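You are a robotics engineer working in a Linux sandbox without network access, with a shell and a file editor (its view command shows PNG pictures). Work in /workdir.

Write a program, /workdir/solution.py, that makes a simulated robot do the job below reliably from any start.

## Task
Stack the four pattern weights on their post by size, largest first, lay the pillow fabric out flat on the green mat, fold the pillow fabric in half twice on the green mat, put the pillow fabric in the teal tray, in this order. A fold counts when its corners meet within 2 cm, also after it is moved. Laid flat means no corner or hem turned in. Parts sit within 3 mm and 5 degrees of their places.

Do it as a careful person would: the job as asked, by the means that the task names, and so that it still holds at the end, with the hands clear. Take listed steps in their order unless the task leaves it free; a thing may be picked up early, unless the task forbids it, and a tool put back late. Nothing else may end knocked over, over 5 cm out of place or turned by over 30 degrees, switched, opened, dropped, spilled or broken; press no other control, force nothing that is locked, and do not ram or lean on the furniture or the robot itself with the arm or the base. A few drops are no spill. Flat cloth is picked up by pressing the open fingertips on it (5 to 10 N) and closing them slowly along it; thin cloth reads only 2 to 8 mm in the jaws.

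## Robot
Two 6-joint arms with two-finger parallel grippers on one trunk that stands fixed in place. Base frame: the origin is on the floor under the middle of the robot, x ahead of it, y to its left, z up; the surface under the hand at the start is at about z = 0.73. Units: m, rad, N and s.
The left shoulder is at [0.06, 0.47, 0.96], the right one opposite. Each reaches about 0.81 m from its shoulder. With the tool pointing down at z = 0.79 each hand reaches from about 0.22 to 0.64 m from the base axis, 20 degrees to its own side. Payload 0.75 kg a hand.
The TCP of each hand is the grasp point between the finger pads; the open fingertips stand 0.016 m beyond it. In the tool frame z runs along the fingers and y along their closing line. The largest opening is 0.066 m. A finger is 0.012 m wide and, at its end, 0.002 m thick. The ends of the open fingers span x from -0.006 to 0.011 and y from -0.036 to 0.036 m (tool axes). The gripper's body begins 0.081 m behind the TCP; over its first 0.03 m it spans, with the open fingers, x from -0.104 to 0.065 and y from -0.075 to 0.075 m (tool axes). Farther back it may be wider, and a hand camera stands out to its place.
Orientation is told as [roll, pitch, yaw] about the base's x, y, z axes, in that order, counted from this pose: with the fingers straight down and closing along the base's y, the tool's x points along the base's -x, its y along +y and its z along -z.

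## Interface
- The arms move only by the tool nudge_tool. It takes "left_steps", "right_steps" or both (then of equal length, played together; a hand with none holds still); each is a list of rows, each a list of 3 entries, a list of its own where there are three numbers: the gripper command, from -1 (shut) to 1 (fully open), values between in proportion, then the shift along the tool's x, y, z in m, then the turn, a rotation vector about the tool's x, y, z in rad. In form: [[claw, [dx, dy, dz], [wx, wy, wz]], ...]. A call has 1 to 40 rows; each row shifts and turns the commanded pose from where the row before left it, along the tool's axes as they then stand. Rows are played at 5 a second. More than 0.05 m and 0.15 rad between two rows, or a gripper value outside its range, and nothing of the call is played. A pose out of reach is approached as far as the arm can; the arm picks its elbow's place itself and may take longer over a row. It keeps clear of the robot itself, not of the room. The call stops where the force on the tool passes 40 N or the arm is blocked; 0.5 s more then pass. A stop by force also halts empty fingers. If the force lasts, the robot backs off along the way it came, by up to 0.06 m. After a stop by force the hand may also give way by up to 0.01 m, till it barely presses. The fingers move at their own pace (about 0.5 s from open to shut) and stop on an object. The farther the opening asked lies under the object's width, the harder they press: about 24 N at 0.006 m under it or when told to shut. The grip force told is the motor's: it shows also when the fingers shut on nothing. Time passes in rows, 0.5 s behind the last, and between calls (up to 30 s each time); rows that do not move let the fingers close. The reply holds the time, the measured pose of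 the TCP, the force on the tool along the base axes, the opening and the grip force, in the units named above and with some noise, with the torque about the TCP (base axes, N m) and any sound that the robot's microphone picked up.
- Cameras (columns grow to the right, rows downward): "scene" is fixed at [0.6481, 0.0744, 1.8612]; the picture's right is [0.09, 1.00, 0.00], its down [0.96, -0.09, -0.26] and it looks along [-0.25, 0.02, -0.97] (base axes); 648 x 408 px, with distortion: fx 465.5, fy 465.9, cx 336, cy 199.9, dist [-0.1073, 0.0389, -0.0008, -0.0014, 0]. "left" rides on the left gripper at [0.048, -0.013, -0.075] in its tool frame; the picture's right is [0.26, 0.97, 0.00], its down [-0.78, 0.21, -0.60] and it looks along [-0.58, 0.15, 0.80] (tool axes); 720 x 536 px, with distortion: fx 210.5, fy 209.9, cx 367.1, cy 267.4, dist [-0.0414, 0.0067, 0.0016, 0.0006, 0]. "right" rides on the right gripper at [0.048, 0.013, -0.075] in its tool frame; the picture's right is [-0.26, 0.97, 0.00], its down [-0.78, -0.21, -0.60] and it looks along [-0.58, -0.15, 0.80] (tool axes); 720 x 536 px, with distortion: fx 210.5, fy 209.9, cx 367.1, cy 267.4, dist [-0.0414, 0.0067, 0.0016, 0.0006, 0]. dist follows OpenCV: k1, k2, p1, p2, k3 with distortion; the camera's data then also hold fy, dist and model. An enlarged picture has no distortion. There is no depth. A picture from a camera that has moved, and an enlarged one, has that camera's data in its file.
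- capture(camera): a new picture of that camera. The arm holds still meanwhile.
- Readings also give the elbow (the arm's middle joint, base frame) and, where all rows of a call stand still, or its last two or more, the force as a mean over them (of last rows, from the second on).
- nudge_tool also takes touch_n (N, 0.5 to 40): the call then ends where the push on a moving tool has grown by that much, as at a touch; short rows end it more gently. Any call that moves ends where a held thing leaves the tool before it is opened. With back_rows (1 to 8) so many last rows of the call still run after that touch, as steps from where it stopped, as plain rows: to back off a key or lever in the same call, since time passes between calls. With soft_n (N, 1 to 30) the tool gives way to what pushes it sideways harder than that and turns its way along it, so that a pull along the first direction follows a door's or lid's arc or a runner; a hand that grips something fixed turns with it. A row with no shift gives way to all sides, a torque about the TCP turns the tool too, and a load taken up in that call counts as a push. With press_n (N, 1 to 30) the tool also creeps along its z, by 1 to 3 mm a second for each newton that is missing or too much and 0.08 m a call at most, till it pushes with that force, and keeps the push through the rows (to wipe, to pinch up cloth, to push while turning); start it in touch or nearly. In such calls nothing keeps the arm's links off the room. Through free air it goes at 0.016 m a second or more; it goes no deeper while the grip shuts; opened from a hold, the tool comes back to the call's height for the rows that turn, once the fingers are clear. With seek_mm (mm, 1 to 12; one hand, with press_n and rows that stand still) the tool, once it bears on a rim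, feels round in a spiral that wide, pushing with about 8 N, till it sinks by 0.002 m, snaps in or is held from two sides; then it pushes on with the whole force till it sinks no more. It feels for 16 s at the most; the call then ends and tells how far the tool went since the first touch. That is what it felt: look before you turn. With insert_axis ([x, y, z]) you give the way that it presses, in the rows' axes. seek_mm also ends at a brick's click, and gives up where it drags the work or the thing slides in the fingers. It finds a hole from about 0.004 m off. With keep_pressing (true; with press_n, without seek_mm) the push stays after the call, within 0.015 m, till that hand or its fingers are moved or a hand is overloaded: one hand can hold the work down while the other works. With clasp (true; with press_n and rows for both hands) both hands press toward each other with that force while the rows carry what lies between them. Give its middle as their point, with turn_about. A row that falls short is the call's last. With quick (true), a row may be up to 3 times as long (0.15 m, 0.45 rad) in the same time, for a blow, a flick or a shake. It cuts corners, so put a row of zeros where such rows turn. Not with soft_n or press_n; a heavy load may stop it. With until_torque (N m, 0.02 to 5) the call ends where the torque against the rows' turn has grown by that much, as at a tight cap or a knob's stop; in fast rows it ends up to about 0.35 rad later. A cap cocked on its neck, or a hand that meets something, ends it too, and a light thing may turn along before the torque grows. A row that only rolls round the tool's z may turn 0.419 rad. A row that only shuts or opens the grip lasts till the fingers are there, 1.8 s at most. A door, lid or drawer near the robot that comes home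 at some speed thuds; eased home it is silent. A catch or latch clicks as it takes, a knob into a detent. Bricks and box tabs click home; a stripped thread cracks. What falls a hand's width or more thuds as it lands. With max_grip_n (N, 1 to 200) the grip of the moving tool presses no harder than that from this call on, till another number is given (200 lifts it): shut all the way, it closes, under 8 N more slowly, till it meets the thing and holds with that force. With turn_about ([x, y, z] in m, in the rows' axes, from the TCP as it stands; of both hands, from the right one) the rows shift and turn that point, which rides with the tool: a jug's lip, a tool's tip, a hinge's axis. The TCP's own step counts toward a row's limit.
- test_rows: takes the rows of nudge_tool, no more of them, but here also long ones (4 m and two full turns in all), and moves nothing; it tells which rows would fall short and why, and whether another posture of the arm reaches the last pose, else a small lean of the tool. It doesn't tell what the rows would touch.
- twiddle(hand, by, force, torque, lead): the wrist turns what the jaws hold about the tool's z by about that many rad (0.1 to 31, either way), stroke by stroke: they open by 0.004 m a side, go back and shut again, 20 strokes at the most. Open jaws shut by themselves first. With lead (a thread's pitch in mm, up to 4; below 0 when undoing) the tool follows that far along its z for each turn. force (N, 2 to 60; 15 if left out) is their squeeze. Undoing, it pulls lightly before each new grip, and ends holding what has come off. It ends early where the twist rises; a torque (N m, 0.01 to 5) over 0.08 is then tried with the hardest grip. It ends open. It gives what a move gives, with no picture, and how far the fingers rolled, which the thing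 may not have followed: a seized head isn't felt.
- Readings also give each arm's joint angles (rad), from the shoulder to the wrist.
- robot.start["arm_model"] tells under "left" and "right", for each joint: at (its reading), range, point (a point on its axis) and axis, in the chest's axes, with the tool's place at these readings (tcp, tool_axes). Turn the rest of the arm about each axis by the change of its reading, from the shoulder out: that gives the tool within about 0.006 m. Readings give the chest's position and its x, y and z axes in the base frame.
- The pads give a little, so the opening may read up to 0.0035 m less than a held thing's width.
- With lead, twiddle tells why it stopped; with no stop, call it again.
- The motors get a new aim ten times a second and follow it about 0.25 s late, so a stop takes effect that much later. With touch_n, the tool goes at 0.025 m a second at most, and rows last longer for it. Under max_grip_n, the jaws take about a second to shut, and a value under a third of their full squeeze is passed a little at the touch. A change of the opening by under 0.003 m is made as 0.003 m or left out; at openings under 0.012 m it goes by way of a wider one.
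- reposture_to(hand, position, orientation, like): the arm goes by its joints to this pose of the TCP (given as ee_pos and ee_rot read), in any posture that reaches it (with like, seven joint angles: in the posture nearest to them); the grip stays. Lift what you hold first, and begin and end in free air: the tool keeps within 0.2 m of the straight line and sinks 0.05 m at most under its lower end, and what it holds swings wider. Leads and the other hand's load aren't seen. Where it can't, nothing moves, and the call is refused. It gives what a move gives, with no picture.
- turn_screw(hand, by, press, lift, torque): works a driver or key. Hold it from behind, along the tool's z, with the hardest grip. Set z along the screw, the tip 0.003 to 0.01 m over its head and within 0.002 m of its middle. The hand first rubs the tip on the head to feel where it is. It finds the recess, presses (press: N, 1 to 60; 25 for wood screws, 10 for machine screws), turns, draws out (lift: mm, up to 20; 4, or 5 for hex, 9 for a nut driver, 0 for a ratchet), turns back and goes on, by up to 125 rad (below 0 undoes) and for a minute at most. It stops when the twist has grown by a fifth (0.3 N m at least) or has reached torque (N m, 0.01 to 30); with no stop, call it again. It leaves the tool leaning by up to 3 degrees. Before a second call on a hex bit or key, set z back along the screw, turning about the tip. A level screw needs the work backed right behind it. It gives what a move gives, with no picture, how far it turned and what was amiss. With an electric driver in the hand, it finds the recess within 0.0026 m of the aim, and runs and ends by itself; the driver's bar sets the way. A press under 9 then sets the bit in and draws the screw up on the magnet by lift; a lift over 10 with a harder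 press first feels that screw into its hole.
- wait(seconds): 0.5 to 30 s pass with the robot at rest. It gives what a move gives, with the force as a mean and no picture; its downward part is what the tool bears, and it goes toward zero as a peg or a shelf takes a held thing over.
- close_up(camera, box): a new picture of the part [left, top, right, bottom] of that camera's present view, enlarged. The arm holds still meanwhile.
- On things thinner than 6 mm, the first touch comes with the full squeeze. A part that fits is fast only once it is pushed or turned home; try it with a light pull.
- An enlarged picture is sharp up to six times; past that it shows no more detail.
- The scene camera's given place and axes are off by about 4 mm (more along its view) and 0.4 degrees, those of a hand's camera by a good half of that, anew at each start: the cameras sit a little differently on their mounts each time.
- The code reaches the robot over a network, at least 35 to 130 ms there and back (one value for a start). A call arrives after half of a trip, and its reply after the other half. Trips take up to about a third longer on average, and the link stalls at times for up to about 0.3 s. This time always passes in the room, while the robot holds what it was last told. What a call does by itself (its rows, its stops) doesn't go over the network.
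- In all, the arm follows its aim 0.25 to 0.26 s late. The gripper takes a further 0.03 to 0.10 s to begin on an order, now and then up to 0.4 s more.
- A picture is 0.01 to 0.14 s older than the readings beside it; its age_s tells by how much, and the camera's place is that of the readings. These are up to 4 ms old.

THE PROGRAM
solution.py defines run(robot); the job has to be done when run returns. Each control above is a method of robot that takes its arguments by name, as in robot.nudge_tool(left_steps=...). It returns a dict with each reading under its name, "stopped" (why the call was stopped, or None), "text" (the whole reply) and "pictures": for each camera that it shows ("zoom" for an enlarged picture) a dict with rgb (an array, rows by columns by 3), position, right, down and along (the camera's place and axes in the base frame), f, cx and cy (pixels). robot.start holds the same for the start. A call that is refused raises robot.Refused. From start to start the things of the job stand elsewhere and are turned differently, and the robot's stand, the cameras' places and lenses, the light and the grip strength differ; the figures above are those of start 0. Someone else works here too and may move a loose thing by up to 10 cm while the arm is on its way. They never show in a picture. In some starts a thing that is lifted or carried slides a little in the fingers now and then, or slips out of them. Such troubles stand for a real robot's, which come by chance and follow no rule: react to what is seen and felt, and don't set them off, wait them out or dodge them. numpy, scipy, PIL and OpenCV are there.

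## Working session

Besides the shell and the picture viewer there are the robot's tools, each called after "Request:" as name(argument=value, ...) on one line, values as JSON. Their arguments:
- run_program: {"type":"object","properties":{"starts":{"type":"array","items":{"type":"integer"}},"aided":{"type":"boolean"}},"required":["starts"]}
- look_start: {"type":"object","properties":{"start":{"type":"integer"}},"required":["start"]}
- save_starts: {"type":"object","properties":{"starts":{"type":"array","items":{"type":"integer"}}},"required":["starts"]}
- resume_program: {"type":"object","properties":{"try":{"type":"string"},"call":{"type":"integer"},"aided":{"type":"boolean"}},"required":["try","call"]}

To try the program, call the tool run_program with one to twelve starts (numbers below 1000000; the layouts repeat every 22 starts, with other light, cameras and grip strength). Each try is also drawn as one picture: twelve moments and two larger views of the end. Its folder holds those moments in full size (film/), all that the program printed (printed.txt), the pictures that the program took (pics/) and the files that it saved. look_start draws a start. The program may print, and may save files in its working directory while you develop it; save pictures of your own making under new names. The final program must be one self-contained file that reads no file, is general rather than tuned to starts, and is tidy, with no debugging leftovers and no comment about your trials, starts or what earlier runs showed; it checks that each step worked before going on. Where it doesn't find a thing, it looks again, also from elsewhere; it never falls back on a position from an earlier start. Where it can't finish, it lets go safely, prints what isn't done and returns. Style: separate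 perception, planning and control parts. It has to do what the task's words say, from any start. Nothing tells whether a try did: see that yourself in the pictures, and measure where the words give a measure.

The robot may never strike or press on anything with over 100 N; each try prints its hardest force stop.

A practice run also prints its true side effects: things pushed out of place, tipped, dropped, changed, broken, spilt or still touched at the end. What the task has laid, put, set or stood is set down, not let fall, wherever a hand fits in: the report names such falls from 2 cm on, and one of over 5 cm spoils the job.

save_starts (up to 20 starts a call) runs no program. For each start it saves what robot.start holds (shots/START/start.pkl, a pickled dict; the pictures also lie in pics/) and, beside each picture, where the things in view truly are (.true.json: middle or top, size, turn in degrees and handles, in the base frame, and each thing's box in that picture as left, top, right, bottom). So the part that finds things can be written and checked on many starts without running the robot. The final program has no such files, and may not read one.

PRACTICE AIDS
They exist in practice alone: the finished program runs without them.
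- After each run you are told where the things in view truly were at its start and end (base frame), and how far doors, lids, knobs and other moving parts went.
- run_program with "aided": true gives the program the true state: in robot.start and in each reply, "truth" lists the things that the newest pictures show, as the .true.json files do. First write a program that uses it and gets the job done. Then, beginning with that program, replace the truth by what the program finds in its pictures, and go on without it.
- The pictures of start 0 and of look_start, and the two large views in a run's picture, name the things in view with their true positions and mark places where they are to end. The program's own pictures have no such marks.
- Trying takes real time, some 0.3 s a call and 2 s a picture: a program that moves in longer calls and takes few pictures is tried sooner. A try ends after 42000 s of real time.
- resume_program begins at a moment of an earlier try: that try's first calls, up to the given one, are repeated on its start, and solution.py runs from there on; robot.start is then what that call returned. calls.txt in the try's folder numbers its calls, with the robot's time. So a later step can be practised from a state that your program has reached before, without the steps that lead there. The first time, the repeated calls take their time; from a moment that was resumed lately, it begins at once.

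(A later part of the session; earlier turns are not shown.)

Request:
run_program(starts=[220,221,222,223,224,225,226,227,228,229,230,231], aided=true)

```text
start 220: the program ran to its end; ended at 1058 s after 662 calls; force stops 1, the hardest at 43 N; side effects: none; picture: runs/164_start220/film.png
truly, at the start (base frame, m): weight post middle [0.554, -0.252, 0.772], turned 93.0 degrees; large pattern weight middle [0.424, -0.294, 0.744], turned -69.0 degrees; medium pattern weight middle [0.313, -0.263, 0.744], turned -69.0 degrees; small pattern weight middle [0.332, -0.328, 0.744], turned -79.0 degrees; tiny pattern weight middle [0.396, -0.222, 0.744], turned -69.0 degrees; pillow fabric middle [0.685, 0.479, 0.753], its own corners [[0.738, 0.59, 0.745], [0.572, 0.54, 0.739], [0.615, 0.371, 0.739], [0.809, 0.431, 0.747]], 27% lying open; green mat top [0.475, 0.075, 0.73], turned 90.0 degrees; fabric tray top [0.389, 0.48, 0.734], turned -93.0 degrees; pattern weight tray middle [0.369, -0.282, 0.736], turned -69.0 degrees
truly, at the end (base frame, m): weight post middle [0.554, -0.252, 0.772], turned 93.0 degrees; large pattern weight middle [0.424, -0.294, 0.744], turned -69.0 degrees; medium pattern weight middle [0.313, -0.263, 0.744], turned -69.0 degrees; small pattern weight middle [0.332, -0.328, 0.744], turned -79.0 degrees; tiny pattern weight middle [0.396, -0.222, 0.744], turned -69.0 degrees; pillow fabric middle [0.487, 0.064, 0.732], its own corners [[0.344, 0.286, 0.731], [0.328, -0.121, 0.741], [0.608, -0.166, 0.735], [0.644, 0.253, 0.742]], 95% lying open; green mat top [0.475, 0.075, 0.73], turned 90.0 degrees; fabric tray top [0.389, 0.48, 0.734], turned -93.0 degrees; pattern weight tray middle [0.369, -0.282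, 0.736], turned -69.0 degrees; teal tray middle [0.389, 0.48, 0.75], turned -93.0 degrees

start 221: the program ran to its end; ended at 1029 s after 703 calls; force stops 1, the hardest at 40 N; side effects: pillow fabric is still touched; picture: runs/164_start221/film.png
truly, at the start (base frame, m): weight post middle [0.565, -0.33, 0.772], turned -36.0 degrees; large pattern weight middle [0.407, -0.416, 0.744], turned -94.0 degrees; medium pattern weight middle [0.318, -0.342, 0.744], turned -94.0 degrees; small pattern weight middle [0.332, -0.428, 0.744], turned -92.0 degrees; tiny pattern weight middle [0.412, -0.339, 0.744], turned -94.0 degrees; pillow fabric middle [0.647, 0.384, 0.753], its own corners [[0.761, 0.43, 0.745], [0.605, 0.505, 0.739], [0.523, 0.352, 0.739], [0.706, 0.266, 0.747]], 28% lying open; green mat top [0.475, -0.025, 0.73], turned 90.0 degrees; fabric tray top [0.37, 0.328, 0.734], turned -85.0 degrees; pattern weight tray middle [0.362, -0.383, 0.736], turned -94.0 degrees; teal tray middle [0.37, 0.328, 0.75], turned -85.0 degrees
truly, at the end (base frame, m): weight post middle [0.565, -0.33, 0.772], turned -36.0 degrees; large pattern weight middle [0.407, -0.416, 0.744], turned -94.0 degrees; medium pattern weight middle [0.318, -0.342, 0.744], turned -94.0 degrees; small pattern weight middle [0.332, -0.428, 0.744], turned -92.0 degrees; pillow fabric middle [0.58, -0.005, 0.748], its own corners [[0.596, -0.227, 0.802], [0.615, -0.023, 0.732], [0.611, 0.084, 0.734], [0.412, -0.1, 0.731]], 39% lying open; green mat top [0.475, -0.025, 0.73], turned 90.0 degrees; fabric tray top [0.37, 0.328, 0.734], turned -85.0 degrees; pattern weight tray middle [0.362, -0.383, 0.736], turned -94.0 degrees; teal tray middle [0.37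, 0.328, 0.75], turned -85.0 degrees

start 222: the program ran to its end; ended at 1087 s after 715 calls; force stops 0; side effects: none; picture: runs/164_start222/film.png
truly, at the start (base frame, m): weight post middle [0.533, -0.404, 0.772], turned 109.0 degrees; large pattern weight middle [0.398, -0.451, 0.744], turned -98.0 degrees; medium pattern weight middle [0.315, -0.371, 0.744], turned -98.0 degrees; small pattern weight middle [0.305, -0.449, 0.744], turned -98.0 degrees; tiny pattern weight middle [0.409, -0.375, 0.744], turned -98.0 degrees; pillow fabric middle [0.696, 0.342, 0.753], its own corners [[0.748, 0.454, 0.745], [0.583, 0.402, 0.739], [0.628, 0.234, 0.739], [0.82, 0.296, 0.747]], 27% lying open; green mat top [0.475, -0.025, 0.73], turned 90.0 degrees; fabric tray top [0.383, 0.321, 0.734], turned -81.0 degrees; pattern weight tray middle [0.356, -0.415, 0.736], turned -98.0 degrees; teal tray middle [0.383, 0.321, 0.75], turned -81.0 degrees
truly, at the end (base frame, m): weight post middle [0.533, -0.404, 0.772], turned 109.0 degrees; large pattern weight middle [0.398, -0.451, 0.744], turned -98.0 degrees; medium pattern weight middle [0.315, -0.371, 0.744], turned -98.0 degrees; small pattern weight middle [0.305, -0.449, 0.744], turned -98.0 degrees; tiny pattern weight middle [0.409, -0.375, 0.744], turned -98.0 degrees; pillow fabric middle [0.476, -0.062, 0.733], its own corners [[0.663, 0.135, 0.731], [0.56, -0.251, 0.74], [0.311, -0.232, 0.731], [0.373, 0.155, 0.731]], 92% lying open; green mat top [0.475, -0.025, 0.73], turned 90.0 degrees; fabric tray top [0.383, 0.321, 0.734], turned -81.0 degrees; teal tray middle [0.383, 0.321, 0.75], turned -81.0 degrees; pattern weight tray middle [0.356, -0.415, 0.736], turned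 -98.0 degrees

start 223: the program ran to its end; ended at 1524 s after 1016 calls; force stops 0; side effects: none; picture: runs/164_start223/film.png
truly, at the start (base frame, m): weight post middle [0.569, -0.28, 0.772], turned -178.0 degrees; large pattern weight middle [0.437, -0.342, 0.744], turned -105.0 degrees; medium pattern weight middle [0.365, -0.253, 0.744], turned -105.0 degrees; small pattern weight middle [0.331, -0.317, 0.744], turned -63.0 degrees; tiny pattern weight middle [0.457, -0.268, 0.744], turned -105.0 degrees; pillow fabric middle [0.679, 0.483, 0.753], its own corners [[0.743, 0.588, 0.745], [0.573, 0.554, 0.739], [0.599, 0.382, 0.739], [0.798, 0.424, 0.747]], 28% lying open; green mat top [0.475, 0.075, 0.73], turned 90.0 degrees; fabric tray top [0.384, 0.413, 0.734], turned -91.0 degrees; pattern weight tray middle [0.399, -0.301, 0.736], turned -105.0 degrees; teal tray middle [0.384, 0.413, 0.75], turned -91.0 degrees
truly, at the end (base frame, m): weight post middle [0.569, -0.28, 0.772], turned -178.0 degrees; large pattern weight middle [0.437, -0.342, 0.744], turned -105.0 degrees; medium pattern weight middle [0.365, -0.253, 0.744], turned -105.0 degrees; small pattern weight middle [0.331, -0.317, 0.744], turned -63.0 degrees; tiny pattern weight middle [0.457, -0.268, 0.744], turned -105.0 degrees; pillow fabric middle [0.338, -0.023, 0.734], its own corners [[0.248, -0.124, 0.734], [0.271, -0.116, 0.731], [0.266, -0.126, 0.733], [0.252, -0.115, 0.733]], 28% lying open; green mat top [0.475, 0.075, 0.73], turned 90.0 degrees; fabric tray top [0.384, 0.413, 0.734], turned -91.0 degrees; pattern weight tray middle [0.399, -0.301, 0.736], turned -105.0 degrees; teal tray middle [0.384, 0.413, 0.75], turned -91.0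 degrees

start 224: the program ran to its end; ended at 1034 s after 693 calls; force stops 0; side effects: pillow fabric is still touched; picture: runs/164_start224/film.png
truly, at the start (base frame, m): weight post middle [0.562, -0.352, 0.772], turned 2.0 degrees; large pattern weight middle [0.422, -0.427, 0.744], turned 68.0 degrees; medium pattern weight middle [0.326, -0.364, 0.744], turned -77.0 degrees; small pattern weight middle [0.344, -0.44, 0.744], turned -77.0 degrees; tiny pattern weight middle [0.415, -0.334, 0.744], turned -77.0 degrees; pillow fabric middle [0.63, 0.399, 0.753], its own corners [[0.716, 0.488, 0.745], [0.543, 0.492, 0.739], [0.53, 0.319, 0.739], [0.733, 0.315, 0.747]], 27% lying open; green mat top [0.475, -0.025, 0.73], turned 90.0 degrees; fabric tray top [0.368, 0.356, 0.734], turned -88.0 degrees; pattern weight tray middle [0.38, -0.39, 0.736], turned -77.0 degrees; teal tray middle [0.368, 0.356, 0.75], turned -88.0 degrees
truly, at the end (base frame, m): weight post middle [0.562, -0.352, 0.772], turned 2.0 degrees; large pattern weight middle [0.422, -0.427, 0.744], turned 68.0 degrees; medium pattern weight middle [0.326, -0.364, 0.744], turned -77.0 degrees; small pattern weight middle [0.344, -0.44, 0.744], turned -77.0 degrees; tiny pattern weight middle [0.415, -0.334, 0.744], turned -77.0 degrees; pillow fabric middle [0.423, -0.047, 0.738], its own corners [[0.606, 0.126, 0.733], [0.45, -0.233, 0.73], [0.397, -0.202, 0.73], [0.298, 0.141, 0.734]], 67% lying open; green mat top [0.475, -0.025, 0.73], turned 90.0 degrees; fabric tray top [0.368, 0.356, 0.734], turned -88.0 degrees; teal tray middle [0.368, 0.356, 0.75], turned -88.0 degrees; pattern weight tray middle [0.38, -0.39, 0.736], turned -77.0 degrees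; remnant basket middle [0.631, 0.396, 0.76], turned -93.0 degrees

start 225: the program ran to its end; ended at 1202 s after 764 calls; force stops 1, the hardest at 52 N; side effects: none; picture: runs/164_start225/film.png
truly, at the start (base frame, m): weight post middle [0.574, -0.277, 0.772], turned -60.0 degrees; large pattern weight middle [0.427, -0.377, 0.744], turned -82.0 degrees; medium pattern weight middle [0.344, -0.328, 0.744], turned -149.0 degrees; small pattern weight middle [0.337, -0.4, 0.744], turned -82.0 degrees; tiny pattern weight middle [0.419, -0.289, 0.744], turned 31.0 degrees; pillow fabric middle [0.681, 0.433, 0.753], its own corners [[0.752, 0.534, 0.745], [0.58, 0.512, 0.739], [0.595, 0.338, 0.739], [0.795, 0.366, 0.747]], 27% lying open; green mat top [0.475, 0.025, 0.73], turned 90.0 degrees; fabric tray top [0.385, 0.411, 0.734], turned -86.0 degrees; pattern weight tray middle [0.377, -0.354, 0.736], turned -82.0 degrees; teal tray middle [0.385, 0.411, 0.75], turned -86.0 degrees
truly, at the end (base frame, m): weight post middle [0.574, -0.277, 0.772], turned -60.0 degrees; large pattern weight middle [0.427, -0.377, 0.744], turned -82.0 degrees; medium pattern weight middle [0.344, -0.328, 0.744], turned -149.0 degrees; small pattern weight middle [0.337, -0.4, 0.744], turned -82.0 degrees; tiny pattern weight middle [0.419, -0.289, 0.744], turned 31.0 degrees; pillow fabric middle [0.397, 0.073, 0.735], its own corners [[0.476, 0.01, 0.742], [0.476, -0.032, 0.731], [0.477, -0.042, 0.731], [0.467, -0.027, 0.742]], 27% lying open; green mat top [0.475, 0.025, 0.73], turned 90.0 degrees; fabric tray top [0.385, 0.411, 0.734], turned -86.0 degrees; pattern weight tray middle [0.377, -0.354, 0.736], turned -82.0 degrees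; teal tray middle [0.385, 0.411, 0.75], turned -86.0 degrees

start 226: the program ran to its end; ended at 847 s after 565 calls; force stops 0; side effects: none; picture: runs/164_start226/film.png
truly, at the start (base frame, m): weight post middle [0.544, -0.309, 0.772], turned -153.0 degrees; large pattern weight middle [0.416, -0.442, 0.744], turned -94.0 degrees; medium pattern weight middle [0.328, -0.368, 0.744], turned -94.0 degrees; small pattern weight middle [0.325, -0.454, 0.744], turned -151.0 degrees; tiny pattern weight middle [0.421, -0.365, 0.744], turned -94.0 degrees; pillow fabric middle [0.656, 0.328, 0.753], its own corners [[0.773, 0.368, 0.745], [0.621, 0.451, 0.739], [0.53, 0.303, 0.739], [0.709, 0.207, 0.747]], 27% lying open; green mat top [0.475, -0.025, 0.73], turned 90.0 degrees; fabric tray top [0.366, 0.381, 0.734], turned -96.0 degrees; teal tray middle [0.366, 0.381, 0.75], turned -96.0 degrees; pattern weight tray middle [0.371, -0.409, 0.736], turned -94.0 degrees
truly, at the end (base frame, m): weight post middle [0.544, -0.309, 0.772], turned -153.0 degrees; large pattern weight middle [0.416, -0.442, 0.744], turned -94.0 degrees; medium pattern weight middle [0.328, -0.368, 0.744], turned -94.0 degrees; small pattern weight middle [0.325, -0.454, 0.744], turned -151.0 degrees; tiny pattern weight middle [0.421, -0.365, 0.744], turned -94.0 degrees; pillow fabric middle [0.374, 0.377, 0.738], its own corners [[0.294, 0.272, 0.738], [0.304, 0.277, 0.737], [0.299, 0.281, 0.74], [0.296, 0.275, 0.735]], 25% lying open; green mat top [0.475, -0.025, 0.73], turned 90.0 degrees; fabric tray top [0.366, 0.381, 0.734], turned -96.0 degrees; teal tray middle [0.366, 0.381, 0.75], turned -96.0 degrees; remnant basket middle [0.655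, 0.325, 0.76], turned -120.0 degrees; pattern weight tray middle [0.371, -0.409, 0.736], turned -94.0 degrees

start 227: the program ran to its end; ended at 1248 s after 769 calls; force stops 0; side effects: none; picture: runs/164_start227/film.png
truly, at the start (base frame, m): weight post middle [0.573, -0.366, 0.772], turned 131.0 degrees; large pattern weight middle [0.403, -0.447, 0.744], turned -94.0 degrees; medium pattern weight middle [0.324, -0.37, 0.744], turned 111.0 degrees; small pattern weight middle [0.325, -0.443, 0.744], turned 1.0 degrees; tiny pattern weight middle [0.408, -0.371, 0.744], turned -94.0 degrees; pillow fabric middle [0.65, 0.318, 0.753], its own corners [[0.746, 0.395, 0.745], [0.574, 0.422, 0.739], [0.54, 0.251, 0.739], [0.741, 0.222, 0.747]], 27% lying open; green mat top [0.475, -0.025, 0.73], turned 90.0 degrees; fabric tray top [0.394, 0.366, 0.734], turned -94.0 degrees; pattern weight tray middle [0.358, -0.414, 0.736], turned -94.0 degrees; teal tray middle [0.394, 0.366, 0.75], turned -94.0 degrees
truly, at the end (base frame, m): weight post middle [0.573, -0.366, 0.772], turned 131.0 degrees; large pattern weight middle [0.403, -0.447, 0.744], turned -94.0 degrees; medium pattern weight middle [0.324, -0.37, 0.744], turned 111.0 degrees; small pattern weight middle [0.325, -0.443, 0.744], turned 1.0 degrees; tiny pattern weight middle [0.408, -0.371, 0.744], turned -94.0 degrees; pillow fabric middle [0.361, 0.027, 0.735], its own corners [[0.425, -0.064, 0.75], [0.423, -0.082, 0.731], [0.43, -0.091, 0.736], [0.417, -0.069, 0.744]], 28% lying open; green mat top [0.475, -0.025, 0.73], turned 90.0 degrees; fabric tray top [0.394, 0.366, 0.734], turned -94.0 degrees; pattern weight tray middle [0.358, -0.414, 0.736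], turned -94.0 degrees; teal tray middle [0.394, 0.366, 0.75], turned -94.0 degrees

start 228: the program ran to its end; ended at 1062 s after 715 calls; force stops 0; side effects: pillow fabric is still touched; picture: runs/164_start228/film.png
truly, at the start (base frame, m): weight post middle [0.56, -0.364, 0.772], turned -36.0 degrees; large pattern weight middle [0.422, -0.431, 0.744], turned -90.0 degrees; medium pattern weight middle [0.329, -0.364, 0.744], turned -90.0 degrees; small pattern weight middle [0.329, -0.442, 0.744], turned -90.0 degrees; tiny pattern weight middle [0.407, -0.353, 0.744], turned -172.0 degrees; pillow fabric middle [0.647, 0.311, 0.753], its own corners [[0.718, 0.412, 0.745], [0.546, 0.39, 0.739], [0.56, 0.217, 0.739], [0.761, 0.244, 0.747]], 28% lying open; green mat top [0.475, -0.025, 0.73], turned 90.0 degrees; fabric tray top [0.398, 0.363, 0.734], turned -87.0 degrees; pattern weight tray middle [0.375, -0.401, 0.736], turned -90.0 degrees; teal tray middle [0.398, 0.363, 0.75], turned -87.0 degrees
truly, at the end (base frame, m): weight post middle [0.56, -0.364, 0.772], turned -36.0 degrees; large pattern weight middle [0.422, -0.431, 0.744], turned -90.0 degrees; medium pattern weight middle [0.329, -0.364, 0.744], turned -90.0 degrees; small pattern weight middle [0.329, -0.442, 0.744], turned -90.0 degrees; tiny pattern weight middle [0.407, -0.353, 0.744], turned -172.0 degrees; pillow fabric middle [0.346, 0.022, 0.74], its own corners [[0.42, 0.145, 0.734], [0.473, -0.138, 0.736], [0.291, -0.195, 0.766], [0.363, 0.114, 0.731]], 44% lying open; green mat top [0.475, -0.025, 0.73], turned 90.0 degrees; fabric tray top [0.398, 0.363, 0.734], turned -87.0 degrees; teal tray middle [0.398, 0.363, 0.75], turned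 -87.0 degrees; remnant basket middle [0.648, 0.309, 0.76], turned -84.0 degrees; pattern weight tray middle [0.375, -0.401, 0.736], turned -90.0 degrees

start 229: the program ran to its end; ended at 1258 s after 835 calls; force stops 1, the hardest at 40 N; side effects: none; picture: runs/164_start229/film.png
truly, at the start (base frame, m): weight post middle [0.588, -0.411, 0.772], turned -172.0 degrees; large pattern weight middle [0.381, -0.424, 0.744], turned 70.0 degrees; medium pattern weight middle [0.339, -0.336, 0.744], turned -109.0 degrees; small pattern weight middle [0.313, -0.41, 0.744], turned -109.0 degrees; tiny pattern weight middle [0.429, -0.358, 0.744], turned -109.0 degrees; pillow fabric middle [0.633, 0.353, 0.753], its own corners [[0.741, 0.412, 0.745], [0.577, 0.468, 0.739], [0.514, 0.306, 0.739], [0.706, 0.242, 0.747]], 27% lying open; green mat top [0.475, -0.025, 0.73], turned 90.0 degrees; fabric tray top [0.367, 0.395, 0.734], turned -91.0 degrees; pattern weight tray middle [0.37, -0.387, 0.736], turned -109.0 degrees; teal tray middle [0.367, 0.395, 0.75], turned -91.0 degrees
truly, at the end (base frame, m): weight post middle [0.588, -0.411, 0.772], turned -172.0 degrees; large pattern weight middle [0.381, -0.424, 0.744], turned 70.0 degrees; medium pattern weight middle [0.339, -0.336, 0.744], turned -109.0 degrees; small pattern weight middle [0.313, -0.41, 0.744], turned -109.0 degrees; tiny pattern weight middle [0.429, -0.358, 0.744], turned -109.0 degrees; pillow fabric middle [0.411, -0.026, 0.735], its own corners [[0.519, -0.095, 0.739], [0.501, -0.108, 0.746], [0.516, -0.096, 0.742], [0.503, -0.098, 0.731]], 27% lying open; green mat top [0.475, -0.025, 0.73], turned 90.0 degrees; fabric tray top [0.366, 0.393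, 0.734], turned -91.0 degrees; pattern weight tray middle [0.37, -0.387, 0.736], turned -109.0 degrees; teal tray middle [0.366, 0.393, 0.75], turned -91.0 degrees

start 230: the program ran to its end; ended at 1019 s after 671 calls; force stops 0; side effects: none; picture: runs/164_start230/film.png
truly, at the start (base frame, m): weight post middle [0.583, -0.274, 0.772], turned 79.0 degrees; large pattern weight middle [0.467, -0.388, 0.744], turned -84.0 degrees; medium pattern weight middle [0.367, -0.329, 0.744], turned -84.0 degrees; small pattern weight middle [0.375, -0.407, 0.744], turned -84.0 degrees; tiny pattern weight middle [0.477, -0.314, 0.744], turned 145.0 degrees; pillow fabric middle [0.664, 0.413, 0.753], its own corners [[0.736, 0.513, 0.745], [0.564, 0.493, 0.739], [0.577, 0.319, 0.739], [0.778, 0.345, 0.747]], 27% lying open; green mat top [0.525, 0.025, 0.73], turned 90.0 degrees; fabric tray top [0.407, 0.382, 0.734], turned -88.0 degrees; teal tray middle [0.407, 0.382, 0.75], turned -88.0 degrees; pattern weight tray middle [0.417, -0.363, 0.736], turned -84.0 degrees; remnant basket middle [0.665, 0.41, 0.76], turned -84.0 degrees
truly, at the end (base frame, m): weight post middle [0.583, -0.274, 0.772], turned 79.0 degrees; large pattern weight middle [0.467, -0.388, 0.744], turned -84.0 degrees; medium pattern weight middle [0.367, -0.329, 0.744], turned -84.0 degrees; small pattern weight middle [0.375, -0.407, 0.744], turned -84.0 degrees; tiny pattern weight middle [0.477, -0.314, 0.744], turned 145.0 degrees; pillow fabric middle [0.511, 0.002, 0.732], its own corners [[0.629, 0.229, 0.738], [0.685, -0.163, 0.731], [0.411, -0.228, 0.731], [0.347, 0.185, 0.745]], 92% lying open; green mat top [0.525, 0.025, 0.73], turned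 90.0 degrees; fabric tray top [0.407, 0.382, 0.734], turned -88.0 degrees; teal tray middle [0.407, 0.382, 0.75], turned -88.0 degrees; pattern weight tray middle [0.417, -0.363, 0.736], turned -84.0 degrees

start 231: the program ran to its end; ended at 1048 s after 703 calls; force stops 0; side effects: none; picture: runs/164_start231/film.png
truly, at the start (base frame, m): weight post middle [0.55, -0.311, 0.772], turned -159.0 degrees; large pattern weight middle [0.385, -0.442, 0.744], turned -89.0 degrees; medium pattern weight middle [0.291, -0.376, 0.744], turned -89.0 degrees; small pattern weight middle [0.277, -0.453, 0.744], turned -16.0 degrees; tiny pattern weight middle [0.394, -0.366, 0.744], turned 1.0 degrees; pillow fabric middle [0.659, 0.388, 0.753], its own corners [[0.718, 0.496, 0.745], [0.55, 0.454, 0.739], [0.584, 0.283, 0.739], [0.78, 0.334, 0.747]], 27% lying open; green mat top [0.475, -0.025, 0.73], turned 90.0 degrees; fabric tray top [0.379, 0.34, 0.734], turned -80.0 degrees; teal tray middle [0.379, 0.34, 0.75], turned -80.0 degrees; pattern weight tray middle [0.337, -0.413, 0.736], turned -89.0 degrees
truly, at the end (base frame, m): weight post middle [0.55, -0.311, 0.772], turned -159.0 degrees; large pattern weight middle [0.385, -0.442, 0.744], turned -89.0 degrees; medium pattern weight middle [0.291, -0.376, 0.744], turned -89.0 degrees; small pattern weight middle [0.277, -0.453, 0.744], turned -16.0 degrees; tiny pattern weight middle [0.394, -0.366, 0.744], turned 1.0 degrees; pillow fabric middle [0.502, -0.021, 0.732], its own corners [[0.373, 0.201, 0.731], [0.347, -0.226, 0.731], [0.658, -0.241, 0.734], [0.65, 0.188, 0.731]], 97% lying open; green mat top [0.475, -0.025, 0.73], turned 90.0 degrees; fabric tray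 top [0.378, 0.343, 0.734], turned -81.0 degrees; teal tray middle [0.378, 0.343, 0.75], turned -81.0 degrees; pattern weight tray middle [0.337, -0.413, 0.736], turned -89.0 degrees
```

```bash
cd /workdir; for d in runs/164_start*; do echo "== $d"; grep -E "NOTE (FLAT|MISHAP|FAILED|DONE|gap|ironed|in )|force on the tool" $d/log.txt | cut -c1-150 | sed -E 's/^\[[0-9]+ ([0-9]+s) [0-9]+r\] NOTE/\1/' | tr '\n' ';' | cut -c1-1500; echo; done
```

```text
== runs/164_start220
212s FLAT 212 -1.0;[183 282s 870r]    >> nudge_tool ['stopped in row 6 (right hand): the force on the tool passed its limit at 43 N (the readings are from after the stop;[183 282s 870r] STOP stopped in row 6 (right hand): the force on the tool passed its limit at 43 N (the readings are from after the stop); the command;361s MISHAP the packet's corners do not lie open on each other;615s ironed 0 c1z17;629s ironed 2 c3z9;760s ironed 0 c1z16;781s ironed 2 c3z9;834s ironed 1 c2z7;956s ironed 0 c1z22;970s ironed 2 c3z12;1020s ironed 0 c1z26;1035s ironed 2 c3z12;1057s FAILED time;

== runs/164_start221
206s FLAT 206 -1.0;327s gap 27 [21,8,16] true 29 [[23,8,17],[4,4,1],[0,-1,2],[11,11,7]];349s gap 22 [9,10,19] true 20 [[10,9,16],[5,4,1],[0,-2,2],[7,12,3]];370s gap 21 [8,10,17] true 18 [[9,9,15],[5,4,1],[0,-2,3],[7,11,3]];398s gap 19 [6,12,14] true 16 [[5,10,12],[5,5,1],[0,-2,2],[6,12,3]];398s MISHAP the fabric's corners do not meet;643s FLAT 643 -1.0;[478 702s 2227r]    >> nudge_tool ['stopped in row 2 (left hand): the force on the tool passed its limit at 40 N (the readings are from after the stop;[478 702s 2227r] STOP stopped in row 2 (left hand): the force on the tool passed its limit at 40 N (the readings are from after the stop); the command;772s gap 26 [20,-5,16] true 25 [[0,-1,6],[16,-2,9],[22,-6,16],[11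,-1,1]];794s gap 23 [15,-7,17] true 23 [[-1,-1,5],[14,-3,9],[18,-7,17],[11,0,1]];815s gap 22 [15,-7,16] true 23 [[0,-1,4],[13,-3,9],[17,-8,17],[13,0,1]];836s gap 23 [15,-8,17] true 23 [[0,-1,4],[13,-4,9],[17,-9,18],[12,-1,1]];859s gap 18 [11,-9,12] true 18 [[-1,-1,3],[12,-5,10],[12,-11,11],[12,-2,1]];886s in 5;893s gap 29 [19,-13,22] true 27 [[0,0,10],[15,-8,16],[20,-14,20],[6,0,5]];909s in 5;915s gap 22 [13,-15,15] true 22 [[0,-1,6],[16,-8,12],[15,-15,14],[7,0,5]];933s in 6;940s gap 21 [8,-17,9] true 21 [[0,-1,6],[14,-13,8],[11,-19,10],[7,0,5]];940s MISHAP the fabric's corners have parted in the tray;1029s FAILED time;

== runs/164_start222
166s FLAT 166 -1.0;194s MISHAP the fabric's corners do not meet;525s ironed 2 c0z1;658s FLAT 658 -1.0;779s gap 27 [24,-3,14] true 25 [[-1,-1,1],[11,3,13],[23,-2,9],[11,1,3]];802s gap 20 [13,-2,17] true 16 [[0,-1,1],[10,1,11],[12,-1,11],[12,1,2]];824s gap 18 [12,-2,14] true 16 [[0,-1,1],[11,2,11],[12,-1,11],[13,1,2]];846s gap 14 [10,-3,10] true 15 [[0,-1,1],[11,1,11],[12,-3,11],[13,1,2]];865s gap 35 [24,-4,27] true 25 [[0,-1,1],[10,-1,11],[24,-6,4],[12,2,2]];865s MISHAP the fabric's corners do not meet;1085s FAILED time;

== runs/164_start223
213s MISHAP a corner has slipped out;477s ironed 2 c2z13;528s ironed 2 c2z18;646s ironed 2 c2z13;661s ironed 3 c1z5;712s ironed 2 c2z15;862s ironed 2 c2z18;911s ironed 2 c2z16;931s FLAT 931 -1.0;1088s gap 24 [21,-8,12] true 18 [[19,-7,10],[10,0,4],[3,0,14],[15,-1,12]];1111s gap 13 [6,1,13] true 11 [[4,2,12],[11,3,4],[2,0,10],[11,3,9]];1131s gap 15 [8,-1,13] true 12 [[7,2,7],[11,4,3],[1,0,9],[10,2,7]];1154s gap 14 [7,-1,13] true 12 [[7,1,8],[11,3,3],[2,-1,9],[11,1,8]];1182s gap 14 [9,-1,12] true 11 [[9,1,9],[11,3,4],[2,0,10],[10,0,8]];1205s gap 14 [9,-3,12] true 12 [[9,-2,8],[12,2,3],[2,-1,9],[10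,0,7]];1227s gap 14 [7,-3,13] true 12 [[6,-1,9],[12,3,3],[2,-1,9],[10,0,8]];1248s gap 14 [4,-9,10] true 14 [[5,-5,11],[11,3,2],[2,-1,8],[13,-4,9]];1276s gap 15 [7,-9,11] true 12 [[6,-6,10],[11,3,3],[1,-1,8],[12,-5,8]];1299s gap 14 [4,-9,11] true 13 [[4,-6,9],[11,3,2],[1,0,7],[11,-5,7]];1320s gap 14 [6,-6,12] true 16 [[6,-1,6],[14,12,2],[4,8,5],[16,-1,7]];1348s gap 11 [3,-3,10] true 17 [[3,1,5],[8,16,1],[-3,13,5],[8,3,5]];1369s gap 11 [7,-6,8] true 22 [[4,-2,4],[8,19,1],[-3,16,4],[10,0,4]];1392s gap 10 [3,-4,3] true 25 [[0,-1,1],[7,23,1],[-3,19,4],[8,3,1]];1419s gap 8 [4,-3,7] true 22 [[1,0,4],[5,22,1],[-6,19,4],[6,3,3]];1446s gap 28 [13,-23,8] true 22 [[10,-20,4],[11,2,1],[0,-2,5],[12,-18,3]];1469s gap 7 [4,-3,6] true 24 [[1,-1,3],[10,21,1],[0,17,4],[10,2,2]];1496s gap 31 [11,-21,6] true 22 [[8,-19,4],[11,3,1],[1,-1,4],[12,-16,3]];1519s gap 7 [4,-2,7] true 25 [[1,0,4],[11,22,1],[0,18,3

== runs/164_start224
211s FLAT 211 -1.0;325s gap 28 [24,5,15] true 26 [[21,2,9],[10,2,1],[-1,-2,1],[1,16,2]];347s gap 21 [5,3,19] true 19 [[1,0,13],[16,-4,1],[6,-9,1],[4,3,2]];366s gap 13 [0,2,6] true 16 [[1,-1,7],[16,-3,1],[6,-8,1],[5,4,2]];394s gap 10 [-1,3,5] true 14 [[1,-1,9],[12,-1,1],[3,-6,2],[2,6,3]];421s gap 10 [0,2,5] true 14 [[2,-1,9],[13,0,1],[3,-6,2],[3,6,3]];448s gap 12 [0,3,9] true 14 [[1,0,9],[12,0,1],[2,-5,2],[1,7,3]];476s in 6;482s gap 14 [8,-2,17] true 13 [[9,-4,15],[6,4,5],[0,-1,6],[7,4,7]];1034s FAILED time;

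== runs/164_start225
186s FLAT 186 -1.0;310s gap 9 [6,4,6] true 11 [[8,1,4],[7,8,1],[-1,-1,2],[-1,2,2]];334s gap 10 [1,3,8] true 11 [[2,1,5],[7,6,1],[1,-4,2],[0,0,2]];355s gap 20 [7,2,19] true 15 [[7,-1,13],[8,7,1],[1,-2,2],[-1,0,2]];377s gap 13 [1,4,13] true 14 [[1,2,12],[7,8,1],[0,-1,2],[-1,-1,2]];408s gap 13 [1,4,14] true 14 [[2,2,13],[6,8,1],[0,-1,2],[0,0,3]];433s gap 18 [5,4,18] true 14 [[5,0,12],[6,8,1],[0,-1,2],[-1,0,2]];456s gap 15 [2,4,15] true 13 [[2,1,11],[6,8,1],[0,-1,2],[0,-1,3]];486s gap 11 [2,3,11] true 13 [[4,0,11],[7,8,1],[0,-1,2],[1,-1,3]];506s gap 7 [6,3,4] true 11 [[8,-1,3],[6,9,1],[-1,0,1],[0,-1,2]];529s gap 4 [0,2,4] true 11 [[2,-2,3],[6,9,1],[-1,0,2],[0,-1,2]];559s gap 5 [0,2,5] true 11 [[3,-1,3],[6,9,1],[-1,0,1],[0,-1,2]];587s in 5;594s gap 24 [19,-6,15] true 24 [[20,-9,10],[2,6,5],[0,-1,5],[22,-8,7]];608s in 4;615s gap 27 [23,-8,7] true 28 [[24,-11,7],[2,6,5],[0,-1,5],[20,-8,6]];632s in 6;639s gap 25 [21,-10,11] true 28 [[22,-11,7],[1,6,5],[-1,-1,5],[19,-8,6]];639s MISHAP the fabric's corners have parted in the tray;[530 818s 2627r]    >> nudge_tool ['stopped in row 1 (left hand): the force on the tool passed its limit at 52 N (the readings are from after the stop;[530 818s 2627r] STOP stopped in row 1 (left hand): the force on the tool passed its limit at 52 N (the readings are from after the stop); the command;1073s FLAT 1073 1.0;1197s MISHAP the packet's corners do not lie open on each other;1200s FAILED time;

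== runs/164_start226
454s ironed 1 c1z10;504s ironed 1 c1z5;608s FLAT 608 -1.0;728s gap 23 [15,6,18] true 19 [[0,-3,3],[4,10,3],[13,5,14],[10,1,1]];750s gap 20 [11,7,16] true 18 [[-1,-2,3],[4,10,3],[10,6,15],[10,1,1]];771s gap 22 [12,7,19] true 18 [[0,-2,2],[4,10,3],[9,7,15],[11,1,1]];793s gap 19 [11,6,15] true 19 [[0,-2,2],[4,9,3],[10,6,16],[11,1,1]];814s gap 10 [5,8,0] true 13 [[0,-2,2],[4,10,2],[4,7,3],[11,1,1]];840s in 8;847s gap 12 [10,4,8] true 11 [[1,-1,8],[6,9,7],[10,4,10],[4,1,5]];847s DONE 847;

== runs/164_start227
483s FLAT 483 -1.0;600s gap 8 [6,2,6] true 16 [[8,0,11],[10,10,1],[7,2,1],[0,-2,3]];623s gap 8 [1,4,7] true 19 [[2,3,11],[14,9,0],[12,0,1],[-1,-1,4]];645s gap 4 [-1,3,2] true 18 [[2,0,2],[12,10,0],[10,2,1],[-1,-2,1]];672s in 8;679s gap 32 [18,-23,4] true 39 [[20,-24,5],[8,13,5],[7,5,5],[-2,-3,5]];679s MISHAP the fabric's corners have parted in the tray;1069s ironed 3 c0z8;1121s FLAT 1121 1.0;1242s MISHAP the packet's corners do not lie open on each other;1246s FAILED time;

== runs/164_start228
166s FLAT 166 -1.0;282s gap 37 [32,-10,16] true 35 [[30,-12,14],[12,-4,1],[5,-11,1],[-1,-1,2]];305s gap 13 [4,1,13] true 14 [[3,0,13],[10,0,1],[4,-6,2],[0,-1,2]];326s gap 11 [9,-1,8] true 11 [[8,-2,8],[11,1,1],[4,-7,2],[0,-2,2]];347s gap 9 [2,1,6] true 11 [[1,0,9],[9,1,1],[3,-7,2],[-1,-1,2]];376s gap 9 [3,1,8] true 10 [[2,0,8],[9,1,1],[3,-7,2],[-1,-1,2]];404s gap 8 [4,1,6] true 10 [[4,0,8],[10,1,1],[4,-7,2],[0,-1,2]];426s gap 9 [3,1,7] true 10 [[2,0,8],[9,1,1],[3,-6,2],[0,-1,2]];454s in 6;460s gap 16 [9,-3,18] true 14 [[7,-3,16],[4,6,5],[1,-1,6],[5,-3,7]];472s in 7;478s gap 14 [7,-4,16] true 11 [[5,-4,12],[4,5,5],[0,-1,6],[11,-2,7]];909s MISHAP the fabric shows no long hem;1062s FAILED time;

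== runs/164_start229
219s ironed 0 c0z1;268s FLAT 268 -1.0;382s gap 27 [21,-14,11] true 26 [[20,-17,10],[16,-8,1],[7,-14,2],[0,0,6]];403s gap 17 [2,2,18] true 21 [[2,0,14],[15,7,0],[7,-1,1],[0,5,5]];426s gap 12 [2,0,13] true 19 [[0,-1,7],[17,4,1],[9,-2,2],[4,3,5]];453s in 6;460s gap 23 [16,-14,9] true 26 [[15,-15,12],[8,9,5],[2,3,5],[0,-1,10]];474s in 6;480s gap 22 [14,-14,2] true 30 [[14,-16,10],[8,13,5],[2,7,5],[1,0,16]];494s in 4;500s gap 19 [14,-11,0] true 31 [[13,-13,8],[6,17,5],[0,10,5],[1,-1,12]];500s MISHAP the fabric's corners have parted in the tray;768s ironed 2 c3z7;785s FLAT 785 1.0;810s MISHAP the fabric's corners do not meet;841s MISHAP no corner of the fabric hangs free;1068s ironed 1 c1z1;1082s ironed 2 c0z16;1130s ironed 2 c0z10;1149s FLAT 1149 -1.0;[798 1207s 3435r]    >> nudge_tool ['stopped in row 3 (left hand): the force on the tool passed its limit at 40 N (the readings are from after the sto;[798 1207s 3435r] STOP stopped in row 3 (left hand): the force on the tool passed its limit at 40 N (the readings are from after the stop); the comman;1254s MISHAP the strip's end has fallen beyond the other one;1256s FAILED time;

== runs/164_start230
204s ironed 0 c0z2;327s FLAT 327 -1.0;450s MISHAP the jaws get no clean hold of all layers;926s ironed 3 c3z1;1017s FAILED time;

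== runs/164_start231
431s MISHAP the fabric shows no long hem;678s MISHAP a corner has slipped out;1048s FAILED time;
```

```bash
cd /workdir && python3 tmp/k2.py 164; python3 tmp/f2.py 164
```

```text
164 | 220 | 0 | 140 | n0 z 7 f3 z 1 side -5 -> low-up [ -3,-11] z 1, 2 | n1 z 2 f2 z 1 side -3 -> low-up [ -5, 13] z 1, 1 | hems | [ -3,  3] | 
164 | 221 | 0 | 150 | n0 z 4 f3 z 1 side  1 -> low-up [ -4,-10] z 1, 2 | n1 z 1 f2 z 1 side  1 -> low-up [ -6,  5] z 1, 2 | hems | [  0, -5] | 
164 | 221 | 1 | 444 | n2 z 5 f1 z 1 side -0 -> low-up [ -9,-12] z 1, 1 | n3 z 1 f0 z 6 side  3 -> low-up [  0, 11] z 1, 7 | hems | [ -2,  3] | 
164 | 222 | 0 | 114 | n0 z 5 f3 z 1 side -6 -> low-up [ -6,-17] z 1, 2 | n1 z 1 f2 z 1 side -2 -> low-up [ 14, 19] z 7, 1 | hems | [ -7, -2] | BAD
164 | 222 | 1 | 435 | n2 z 1 f1 z 1 side  0 -> low-up [ -4, -9] z 1, 1 | n3 z 1 f0 z 1 side -2 -> low-up [ -3, 14] z 7, 1 | hems | [ -6,  2] | 
164 | 223 | 0 | 615 | n0 z 1 f3 z 1 side -5 -> low-up [ -5,-12] z 7, 1 | n1 z 1 f2 z15 side-15 -> low-up [  4,  4] z 7,21 | hems | [ -3, -0] | 
164 | 224 | 0 | 150 | n0 z 1 f3 z 1 side  0 -> low-up [ -4,-13] z 1, 2 | n1 z 1 f2 z 1 side -1 -> low-up [ -3, 10] z 1, 1 | hems | [ -1,  1] | 
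164 | 225 | 0 | 126 | n0 z 1 f3 z 1 side -0 -> low-up [ -4, -9] z 5, 3 | n1 z 1 f2 z 1 side  2 -> low-up [-11,  6] z 1, 1 | hems | [ -5,  1] | 
164 | 225 | 1 | 690 | n1 z 2 f2 z 1 side -4 -> low-up [ -0, 11] z 1, 1 | n0 z 3 f3 z 1 side -0 -> low-up [ -1, -6] z 1, 2 | hems | [ -8,  2] | 
164 | 226 | 0 | 416 | n2 z 3 f1 z 7 side -2 -> low-up [ -5,-16] z 1, 4 | n3 z 1 f0 z 6 side -1 -> low-up [ -3,  9] z 1, 7 | hems | [ -2, -5] | 
164 | 227 | 0 | 300 | n0 z 2 f3 z 1 side -0 -> low-up [ -9,-13] z 1, 4 | n1 z 4 f2 z 1 side  0 -> low-up [ -1, 14] z 1, 1 | hems | [ -3,  1] | 
164 | 227 | 1 | 692 | n1 z 3 f2 z 4 side -2 -> low-up [ -9,  9] z 1, 5 | n0 z 8 f3 z 1 side  1 -> low-up [ -5, -8] z 2, 9 | hems | [ -2,  3] | 
164 | 228 | 0 | 114 | n0 z 4 f3 z 1 side -5 -> low-up [ -5, -9] z 1, 1 | n1 z 1 f2 z 1 side -0 -> low-up [ -3, 12] z 1, 1 | hems | [ -3,  3] | 
164 | 229 | 0 | 187 | n0 z 1 f3 z 1 side -4 -> low-up [ -4,-10] z 1, 1 | n1 z 1 f2 z 1 side -3 -> low-up [ -5, 10] z 1, 1 | hems | [  1, -3] | 
164 | 229 | 1 | 525 | n1 z 3 f2 z 1 side -1 -> low-up [ -2, 20] z 1, 1 | n0 z 1 f3 z 7 side -3 -> low-up [-38,-13] z11, 4 | hems | [ -5,  2] | BAD
164 | 229 | 2 | 765 | n2 z 3 f1 z 1 side -1 -> low-up [-20,-19] z 2, 1 | n3 z 1 f0 z10 side -3 -> low-up [  4, 15] z 1, 9 | hems | [  2,  1] | BAD
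164 | 230 | 0 | 217 | n0 z 3 f3 z 1 side  1 -> low-up [ -2, -9] z 5, 2 | n1 z 1 f2 z 1 side  1 -> low-up [ -6, 10] z 1, 1 | hems | [ -9,  2] | 
164 220 170 r 5 o 30 47 pre3 [-38,-12 0 [-48,-11 held3 [-60, 48, -6] 0 [-85, 60, -9] hand [-38, 39, 22] 3 [-39, 61,-14] end3 [-90,107,  7] 0 [-104,131, 10] 1 [  3, 22
164 221 180 r 2 o 30 44 pre3 [-38,-15 0 [-49,-11 held3 [  0, -9, 30] 0 [ -2,-12, -1] hand [-49, 26, 18] 3 [  9, -9, 26] end3 [ -9, 14,  7] 0 [-32, 13, 19] 1 [ -3,  6
164 221 474 r 4 o 23 27 pre3 [-33,-25 0 [-44,-18 held3 [  0, -9, -0] 0 [  1,-11,-12] hand [-45, 17, 12] 3 [ -1, -9, -1] end3 [-25,  4,  7] 0 [-36, -0, 15] 1 [-11, -1
164 222 465 r 2 o 26 36 pre3 [-39,-20 0 [-47,-16 held3 [ -3,-12, 25] 0 [ -1,-12, -1] hand [-50, 16, 16] 3 [  5,-11, 24] end3 [-11,  6, 14] 0 [-45,  7, 19] 1 [-13,  3
164 223 645 r 5 o 28 24 pre3 [-37,-19 0 [-48,-16 held3 [ -3,-11, 26] 0 [ -2,-17,  4] hand [-47, 13,  3] 3 [  5,-13, 24] end3 [-13, -1, -2] 0 [-20, -6,  0] 1 [ -8, -1
164 224 180 r 2 o 26 44 pre3 [-38,-18 0 [-49,-16 held3 [ -0, -1, 31] 0 [ -0,-10, -3] hand [-52, 20, 19] 3 [  7, -1, 30] end3 [  1, 18,  1] 0 [-21,  9, 11] 1 [-10,  5
164 225 156 r 2 o 30 48 pre3 [-37,-15 0 [-45,-13 held3 [  1, -1, 31] 0 [ -0,-10,  5] hand [-54, 20, 21] 3 [ 12, -2, 27] end3 [  0,  3,  1] 0 [-15,  4,  3] 1 [ -7,  8
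164 225 720 l 2 o 93 30 pre3 [-43,-16 0 [-47,-17 held3 [ -5,-10, 14] 0 [-15, -1, -7] hand [-50, 13, 18] 3 [ -1,-10, 14] end3 [-22, 13, 23] 0 [-58, 10, 12] 1 [-10,  1
164 226 446 r 2 o 22 32 pre3 [-32,-21 0 [-47,-18 held3 [  1, -6, 29] 0 [  1, -8, -1] hand [-52,  9, 14] 3 [ 10, -9, 25] end3 [ -5, 12, -2] 0 [-13,  7, 13] 1 [ -9,  1
164 227 330 r 2 o 28 32 pre3 [-38,-16 0 [-49, -9 held3 [ -4, -8, 32] 0 [ -2,-13, -2] hand [-48, 15, 19] 3 [  8, -8, 30] end3 [  3, -5,  0] 0 [ -4,  0, 16] 1 [ -2,  9
164 227 725 l 2 o 96 48 pre3 [-38,-16 0 [-46,-14 held3 [ -6,-12, 11] 0 [ -2,-10,  4] hand [-55, 14, 15] 3 [ -1,-13, 12] end3 [-41,  8, 16] 0 [-30, 10, 12] 1 [ -8,  8
164 228 147 r 2 o 29 43 pre3 [-38,-15 0 [-46,-12 held3 [ -4, -5, 31] 0 [ -1,-11, -1] hand [-54, 20, 20] 3 [  6, -3, 30] end3 [  7,  8, -1] 0 [-35,  1, 18] 1 [ -6,  7
164 229 217 r 2 o 25 36 pre3 [-42,-18 0 [-51,-14 held3 [ -4, -4, 31] 0 [ -2,-12, -2] hand [-55, 21, 21] 3 [  7, -4, 29] end3 [  9, 14,  5] 0 [-16,  1, 13] 1 [ -8,  8
164 229 795 r 4 o 32 29 pre3 [-21,-31 0 [-40,-14 held3 [ -2,-19,  2] 0 [ -2,-14,  4] hand [-47, 17, 11] 3 [ -2,-17,  3] end3 [-26, -7,  9] 0 [-19,  1, 15] 1 [-15, -3
```

```bash
cd /workdir && cat tmp/tr.py | head -40; python3 tmp/tr.py 150 151 152 153 154 155 156 164 2>&1 | cut -c1-220
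```

```text
import sys,re; sys.path.insert(0,'/workdir')
from ld import *
ss=lambda v:'['+','.join(f'{x:3.0f}' for x in np.ravel(v))+']'
for r in sum((runs(p+'_*') for p in sys.argv[1:]),[]):
    L=open(f'runs/{r}/log.txt').read().splitlines(); num=lambda l:int(l[1:].split()[0])
    F=[num(l) for l in L if re.search(r'NOTE in -?\d',l)]
    if not F: continue
    V=pickle.load(open(f'runs/{r}/views.pkl','rb')); T=lambda n:[v for v in V if v['n']<=n][-1]['truth']['pillow fabric']
    last=-99
    for n in F:
        if n-last<20: last=n; continue
        last=n
        p=[l for l in L if 'PINCHED' in l and num(l)<n][-1]; g=[num(l) for l in L if 'NOTE gap' in l and num(l)<num(p)]
        if not g: continue
        side=[l.split()[4] for l in L if re.search('NOTE (right|left) 0',l) and num(l)<n][-1]
        f0=max(num(l) for l in L if 'NOTE near' in l and num(l)<n); tries=sum('PINCHED' in l and g0<num(l)<n for g0 in [min(num(l) for l in L if 'NOTE gap' in l and num(l)>f0)] for l in L)
        C0=1000*np.array(T(f0)['own_corners']); k=np.argsort(C0[:,0]); c0,c3=sorted(k[:2],key=lambda i:C0[i,0]); c1,c2=sorted(k[2:],key=lambda i:abs(i-c0)==2)
        out=[]
        for m in (g[-1],num(p)+1,n):
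            f=T(m); C=1000*np.array(f['own_corners']); d=1000*np.array(f['centre'][:2])-C[:,:2].mean(0); a=heading(bearing(d)-SIDE[side]*0.62); R=np.array([a,-SIDE[side]*leftward(a)])
            out.append('0'+ss(R@(C[c0]-C[c2])[:2])+'3'+ss(R@(C[c3]-C[c2])[:2])+'1'+ss(R@(C[c1]-C[c2])[:2]))
        print(r[:3],r.split('start')[1],g[-1],side[0],tries,p.split()[-1],*out,sep=' ')
150 45 253 r 1 0.0037 0[  2,  7]3[  3, -1]1[  8, -2] 0[  2,  7]3[  3, -1]1[  8, -2] 0[  8,  9]3[ 10,  1]1[  2, -3]
150 47 265 r 1 0.0037 0[  6,  4]3[  6,  1]1[  7, -5] 0[  6,  5]3[  5,  2]1[  6, -4] 0[ 10,  7]3[ 11,  5]1[  6, -5]
150 49 285 r 1 0.0036 0[  8,  7]3[  5, -2]1[  8, -6] 0[  7,  7]3[  4, -1]1[  8, -6] 0[ 12,  6]3[ 10, -2]1[  5, -5]
150 51 222 r 1 0.0052 0[ 10, -7]3[ 10, -8]1[ 10, -5] 0[ 20,  4]3[ 10, -7]1[ 10, -4] 0[ 44, 24]3[ 20, -1]1[  5, -6]
150 54 269 r 2 0.0034 0[  0, -7]3[ -4, -6]1[  9, -7] 0[ 16, -4]3[  7, -7]1[  9, -6] 0[ 22, -2]3[ 16, -5]1[  2, -8]
150 56 271 r 1 0.0042 0[  4,  3]3[  5,  6]1[  7, -7] 0[  4,  3]3[  5,  5]1[  8, -8] 0[ 10,  8]3[  8,  5]1[  4, -7]
152 69 505 r 1 0.004 0[ 10, -0]3[  4, -3]1[  9, -5] 0[  9, -1]3[  3, -3]1[  9, -6] 0[ 14,  2]3[  7, -1]1[  4, -6]
152 75 315 r 1 0.0039 0[ -5, -9]3[ -5, -8]1[  8, -6] 0[ -3, -9]3[ -4, -8]1[  8, -6] 0[  4, -6]3[  4, -7]1[  8, -5]
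152 78 423 r 2 0.0034 0[  1, 16]3[ 11, 17]1[ 10, -4] 0[  4, 18]3[ 11, 19]1[ 11, -3] 0[ 12, 20]3[ 15, 19]1[  1, -5]
152 79 312 r 1 0.0038 0[  0,  8]3[  3,  6]1[ 11, -5] 0[  2,  9]3[  2,  6]1[ 11, -5] 0[  4, 10]3[  6,  6]1[ 10, -5]
154 91 323 r 1 0.0035 0[-11, -8]3[ -7, -0]1[  5, -6] 0[ -8, -6]3[ -6, -1]1[  6, -6] 0[  2,  0]3[ -1, -0]1[  3, -4]
154 92 330 r 1 0.0045 0[  6,  8]3[ 11,  9]1[ 13, -3] 0[  6,  9]3[ 10,  8]1[ 13, -3] 0[ 15, 18]3[ 15, 16]1[  6, -5]
154 92 1030 l 1 0.0045 0[ 10,  5]3[  7, -2]1[ 11,  3] 0[ 11,  4]3[  7, -3]1[ 12,  2] 0[  8,  4]3[  5, -2]1[  4,  0]
154 94 369 r 2 0.0038 0[ -2, -4]3[ -2, -3]1[  9, -5] 0[ -3, -1]3[ -2, -2]1[  9, -4] 0[  8,  7]3[  9,  4]1[  8, -2]
154 95 327 r 1 0.004 0[163,-32]3[ 14,  4]1[  9, -9] 0[163,-29]3[ 15,  5]1[ 10, -8] 0[  9,  9]3[  7,  7]1[  5, -5]
154 96 558 r 4 0.0044 0[  6,  7]3[  7,  6]1[  2,-23] 0[ 14, 12]3[  6,  7]1[  1,-22] 0[ 30, 19]3[ 24, 16]1[ -1,-24]
154 99 372 r 2 0.004 0[  5,  7]3[  4,  6]1[  9, -7] 0[ 14, 12]3[ 12, 10]1[ 10, -6] 0[ 30, 24]3[ 31, 23]1[  3, -5]
154 174 367 r 2 0.0041 0[  5,  7]3[  3,  3]1[  7, -4] 0[ 13,  8]3[ 11,  6]1[  7, -4] 0[ 26, 17]3[ 26, 15]1[  2, -5]
156 203 286 r 3 0.0048 0[  5, -4]3[  4, -6]1[ 12, -6] 0[  4, -4]3[  3, -6]1[ 11, -5] 0[  9,  1]3[  7, -2]1[ 12, -3]
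156 204 379 r 1 0.005 0[ -9, -6]3[-10, -5]1[  6,-10] 0[ -8, -2]3[-10, -5]1[  5,-10] 0[ -5,  4]3[ -6,  1]1[  4, -8]
156 205 287 r 1 0.0043 0[ -8,  6]3[ -2,  9]1[  7,-11] 0[ -5,  9]3[ -1, 11]1[  6,-10] 0[ 22, 31]3[  2,  8]1[  5, -9]
156 207 336 r 3 0.0036 0[  5,  4]3[  5,  2]1[ 10, -3] 0[  5,  4]3[  4,  2]1[ 10, -3] 0[  8,  6]3[  6,  3]1[  4, -4]
156 211 331 r 4 0.0035 0[  4, -5]3[  5, -6]1[ 13, -0] 0[  3, -5]3[  5, -7]1[ 13, -1] 0[ 13,  2]3[ 13, -0]1[  2, -3]
164 221 586 r 1 0.0051 0[ 13, 10]3[ 13,  4]1[ 12,  1] 0[ 14, 10]3[ 13,  4]1[ 12,  1] 0[ 20, 14]3[ 15,  8]1[  6,  0]
164 224 307 r 4 0.0044 0[ -1, -5]3[ -0,-12]1[ 10, -5] 0[  1, -4]3[ -0,-12]1[ 10, -5] 0[  8,  4]3[  7, -4]1[  6, -4]
164 225 360 r 4 0.0039 0[  4,  1]3[  1,  1]1[  7, -9] 0[  3,  2]3[  0,  1]1[  6, -9] 0[ 20,  8]3[ 22,  7]1[  2, -7]
164 226 546 r 1 0.0042 0[  4, -9]3[  4,-12]1[ 11, -3] 0[  5,-10]3[  5,-12]1[ 11, -3] 0[  9, -5]3[  5,-10]1[  3, -2]
164 227 400 r 1 0.004 0[ -8,  2]3[-11,  3]1[  2, -8] 0[  0, 11]3[-11,  4]1[  4, -8] 0[ 13, 29]3[-10,  7]1[  1, -8]
164 228 286 r 3 0.005 0[ -0, -6]3[ -3, -5]1[  6, -7] 0[ -0, -6]3[ -3, -5]1[  7, -7] 0[  6,  2]3[  4,  2]1[  4, -7]
164 229 287 r 1 0.0043 0[ -9, -1]3[ -5, -5]1[  8, -6] 0[ -3,  2]3[ -5, -5]1[  8, -6] 0[ 13, 18]3[ -2,  4]1[  6, -6]
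```

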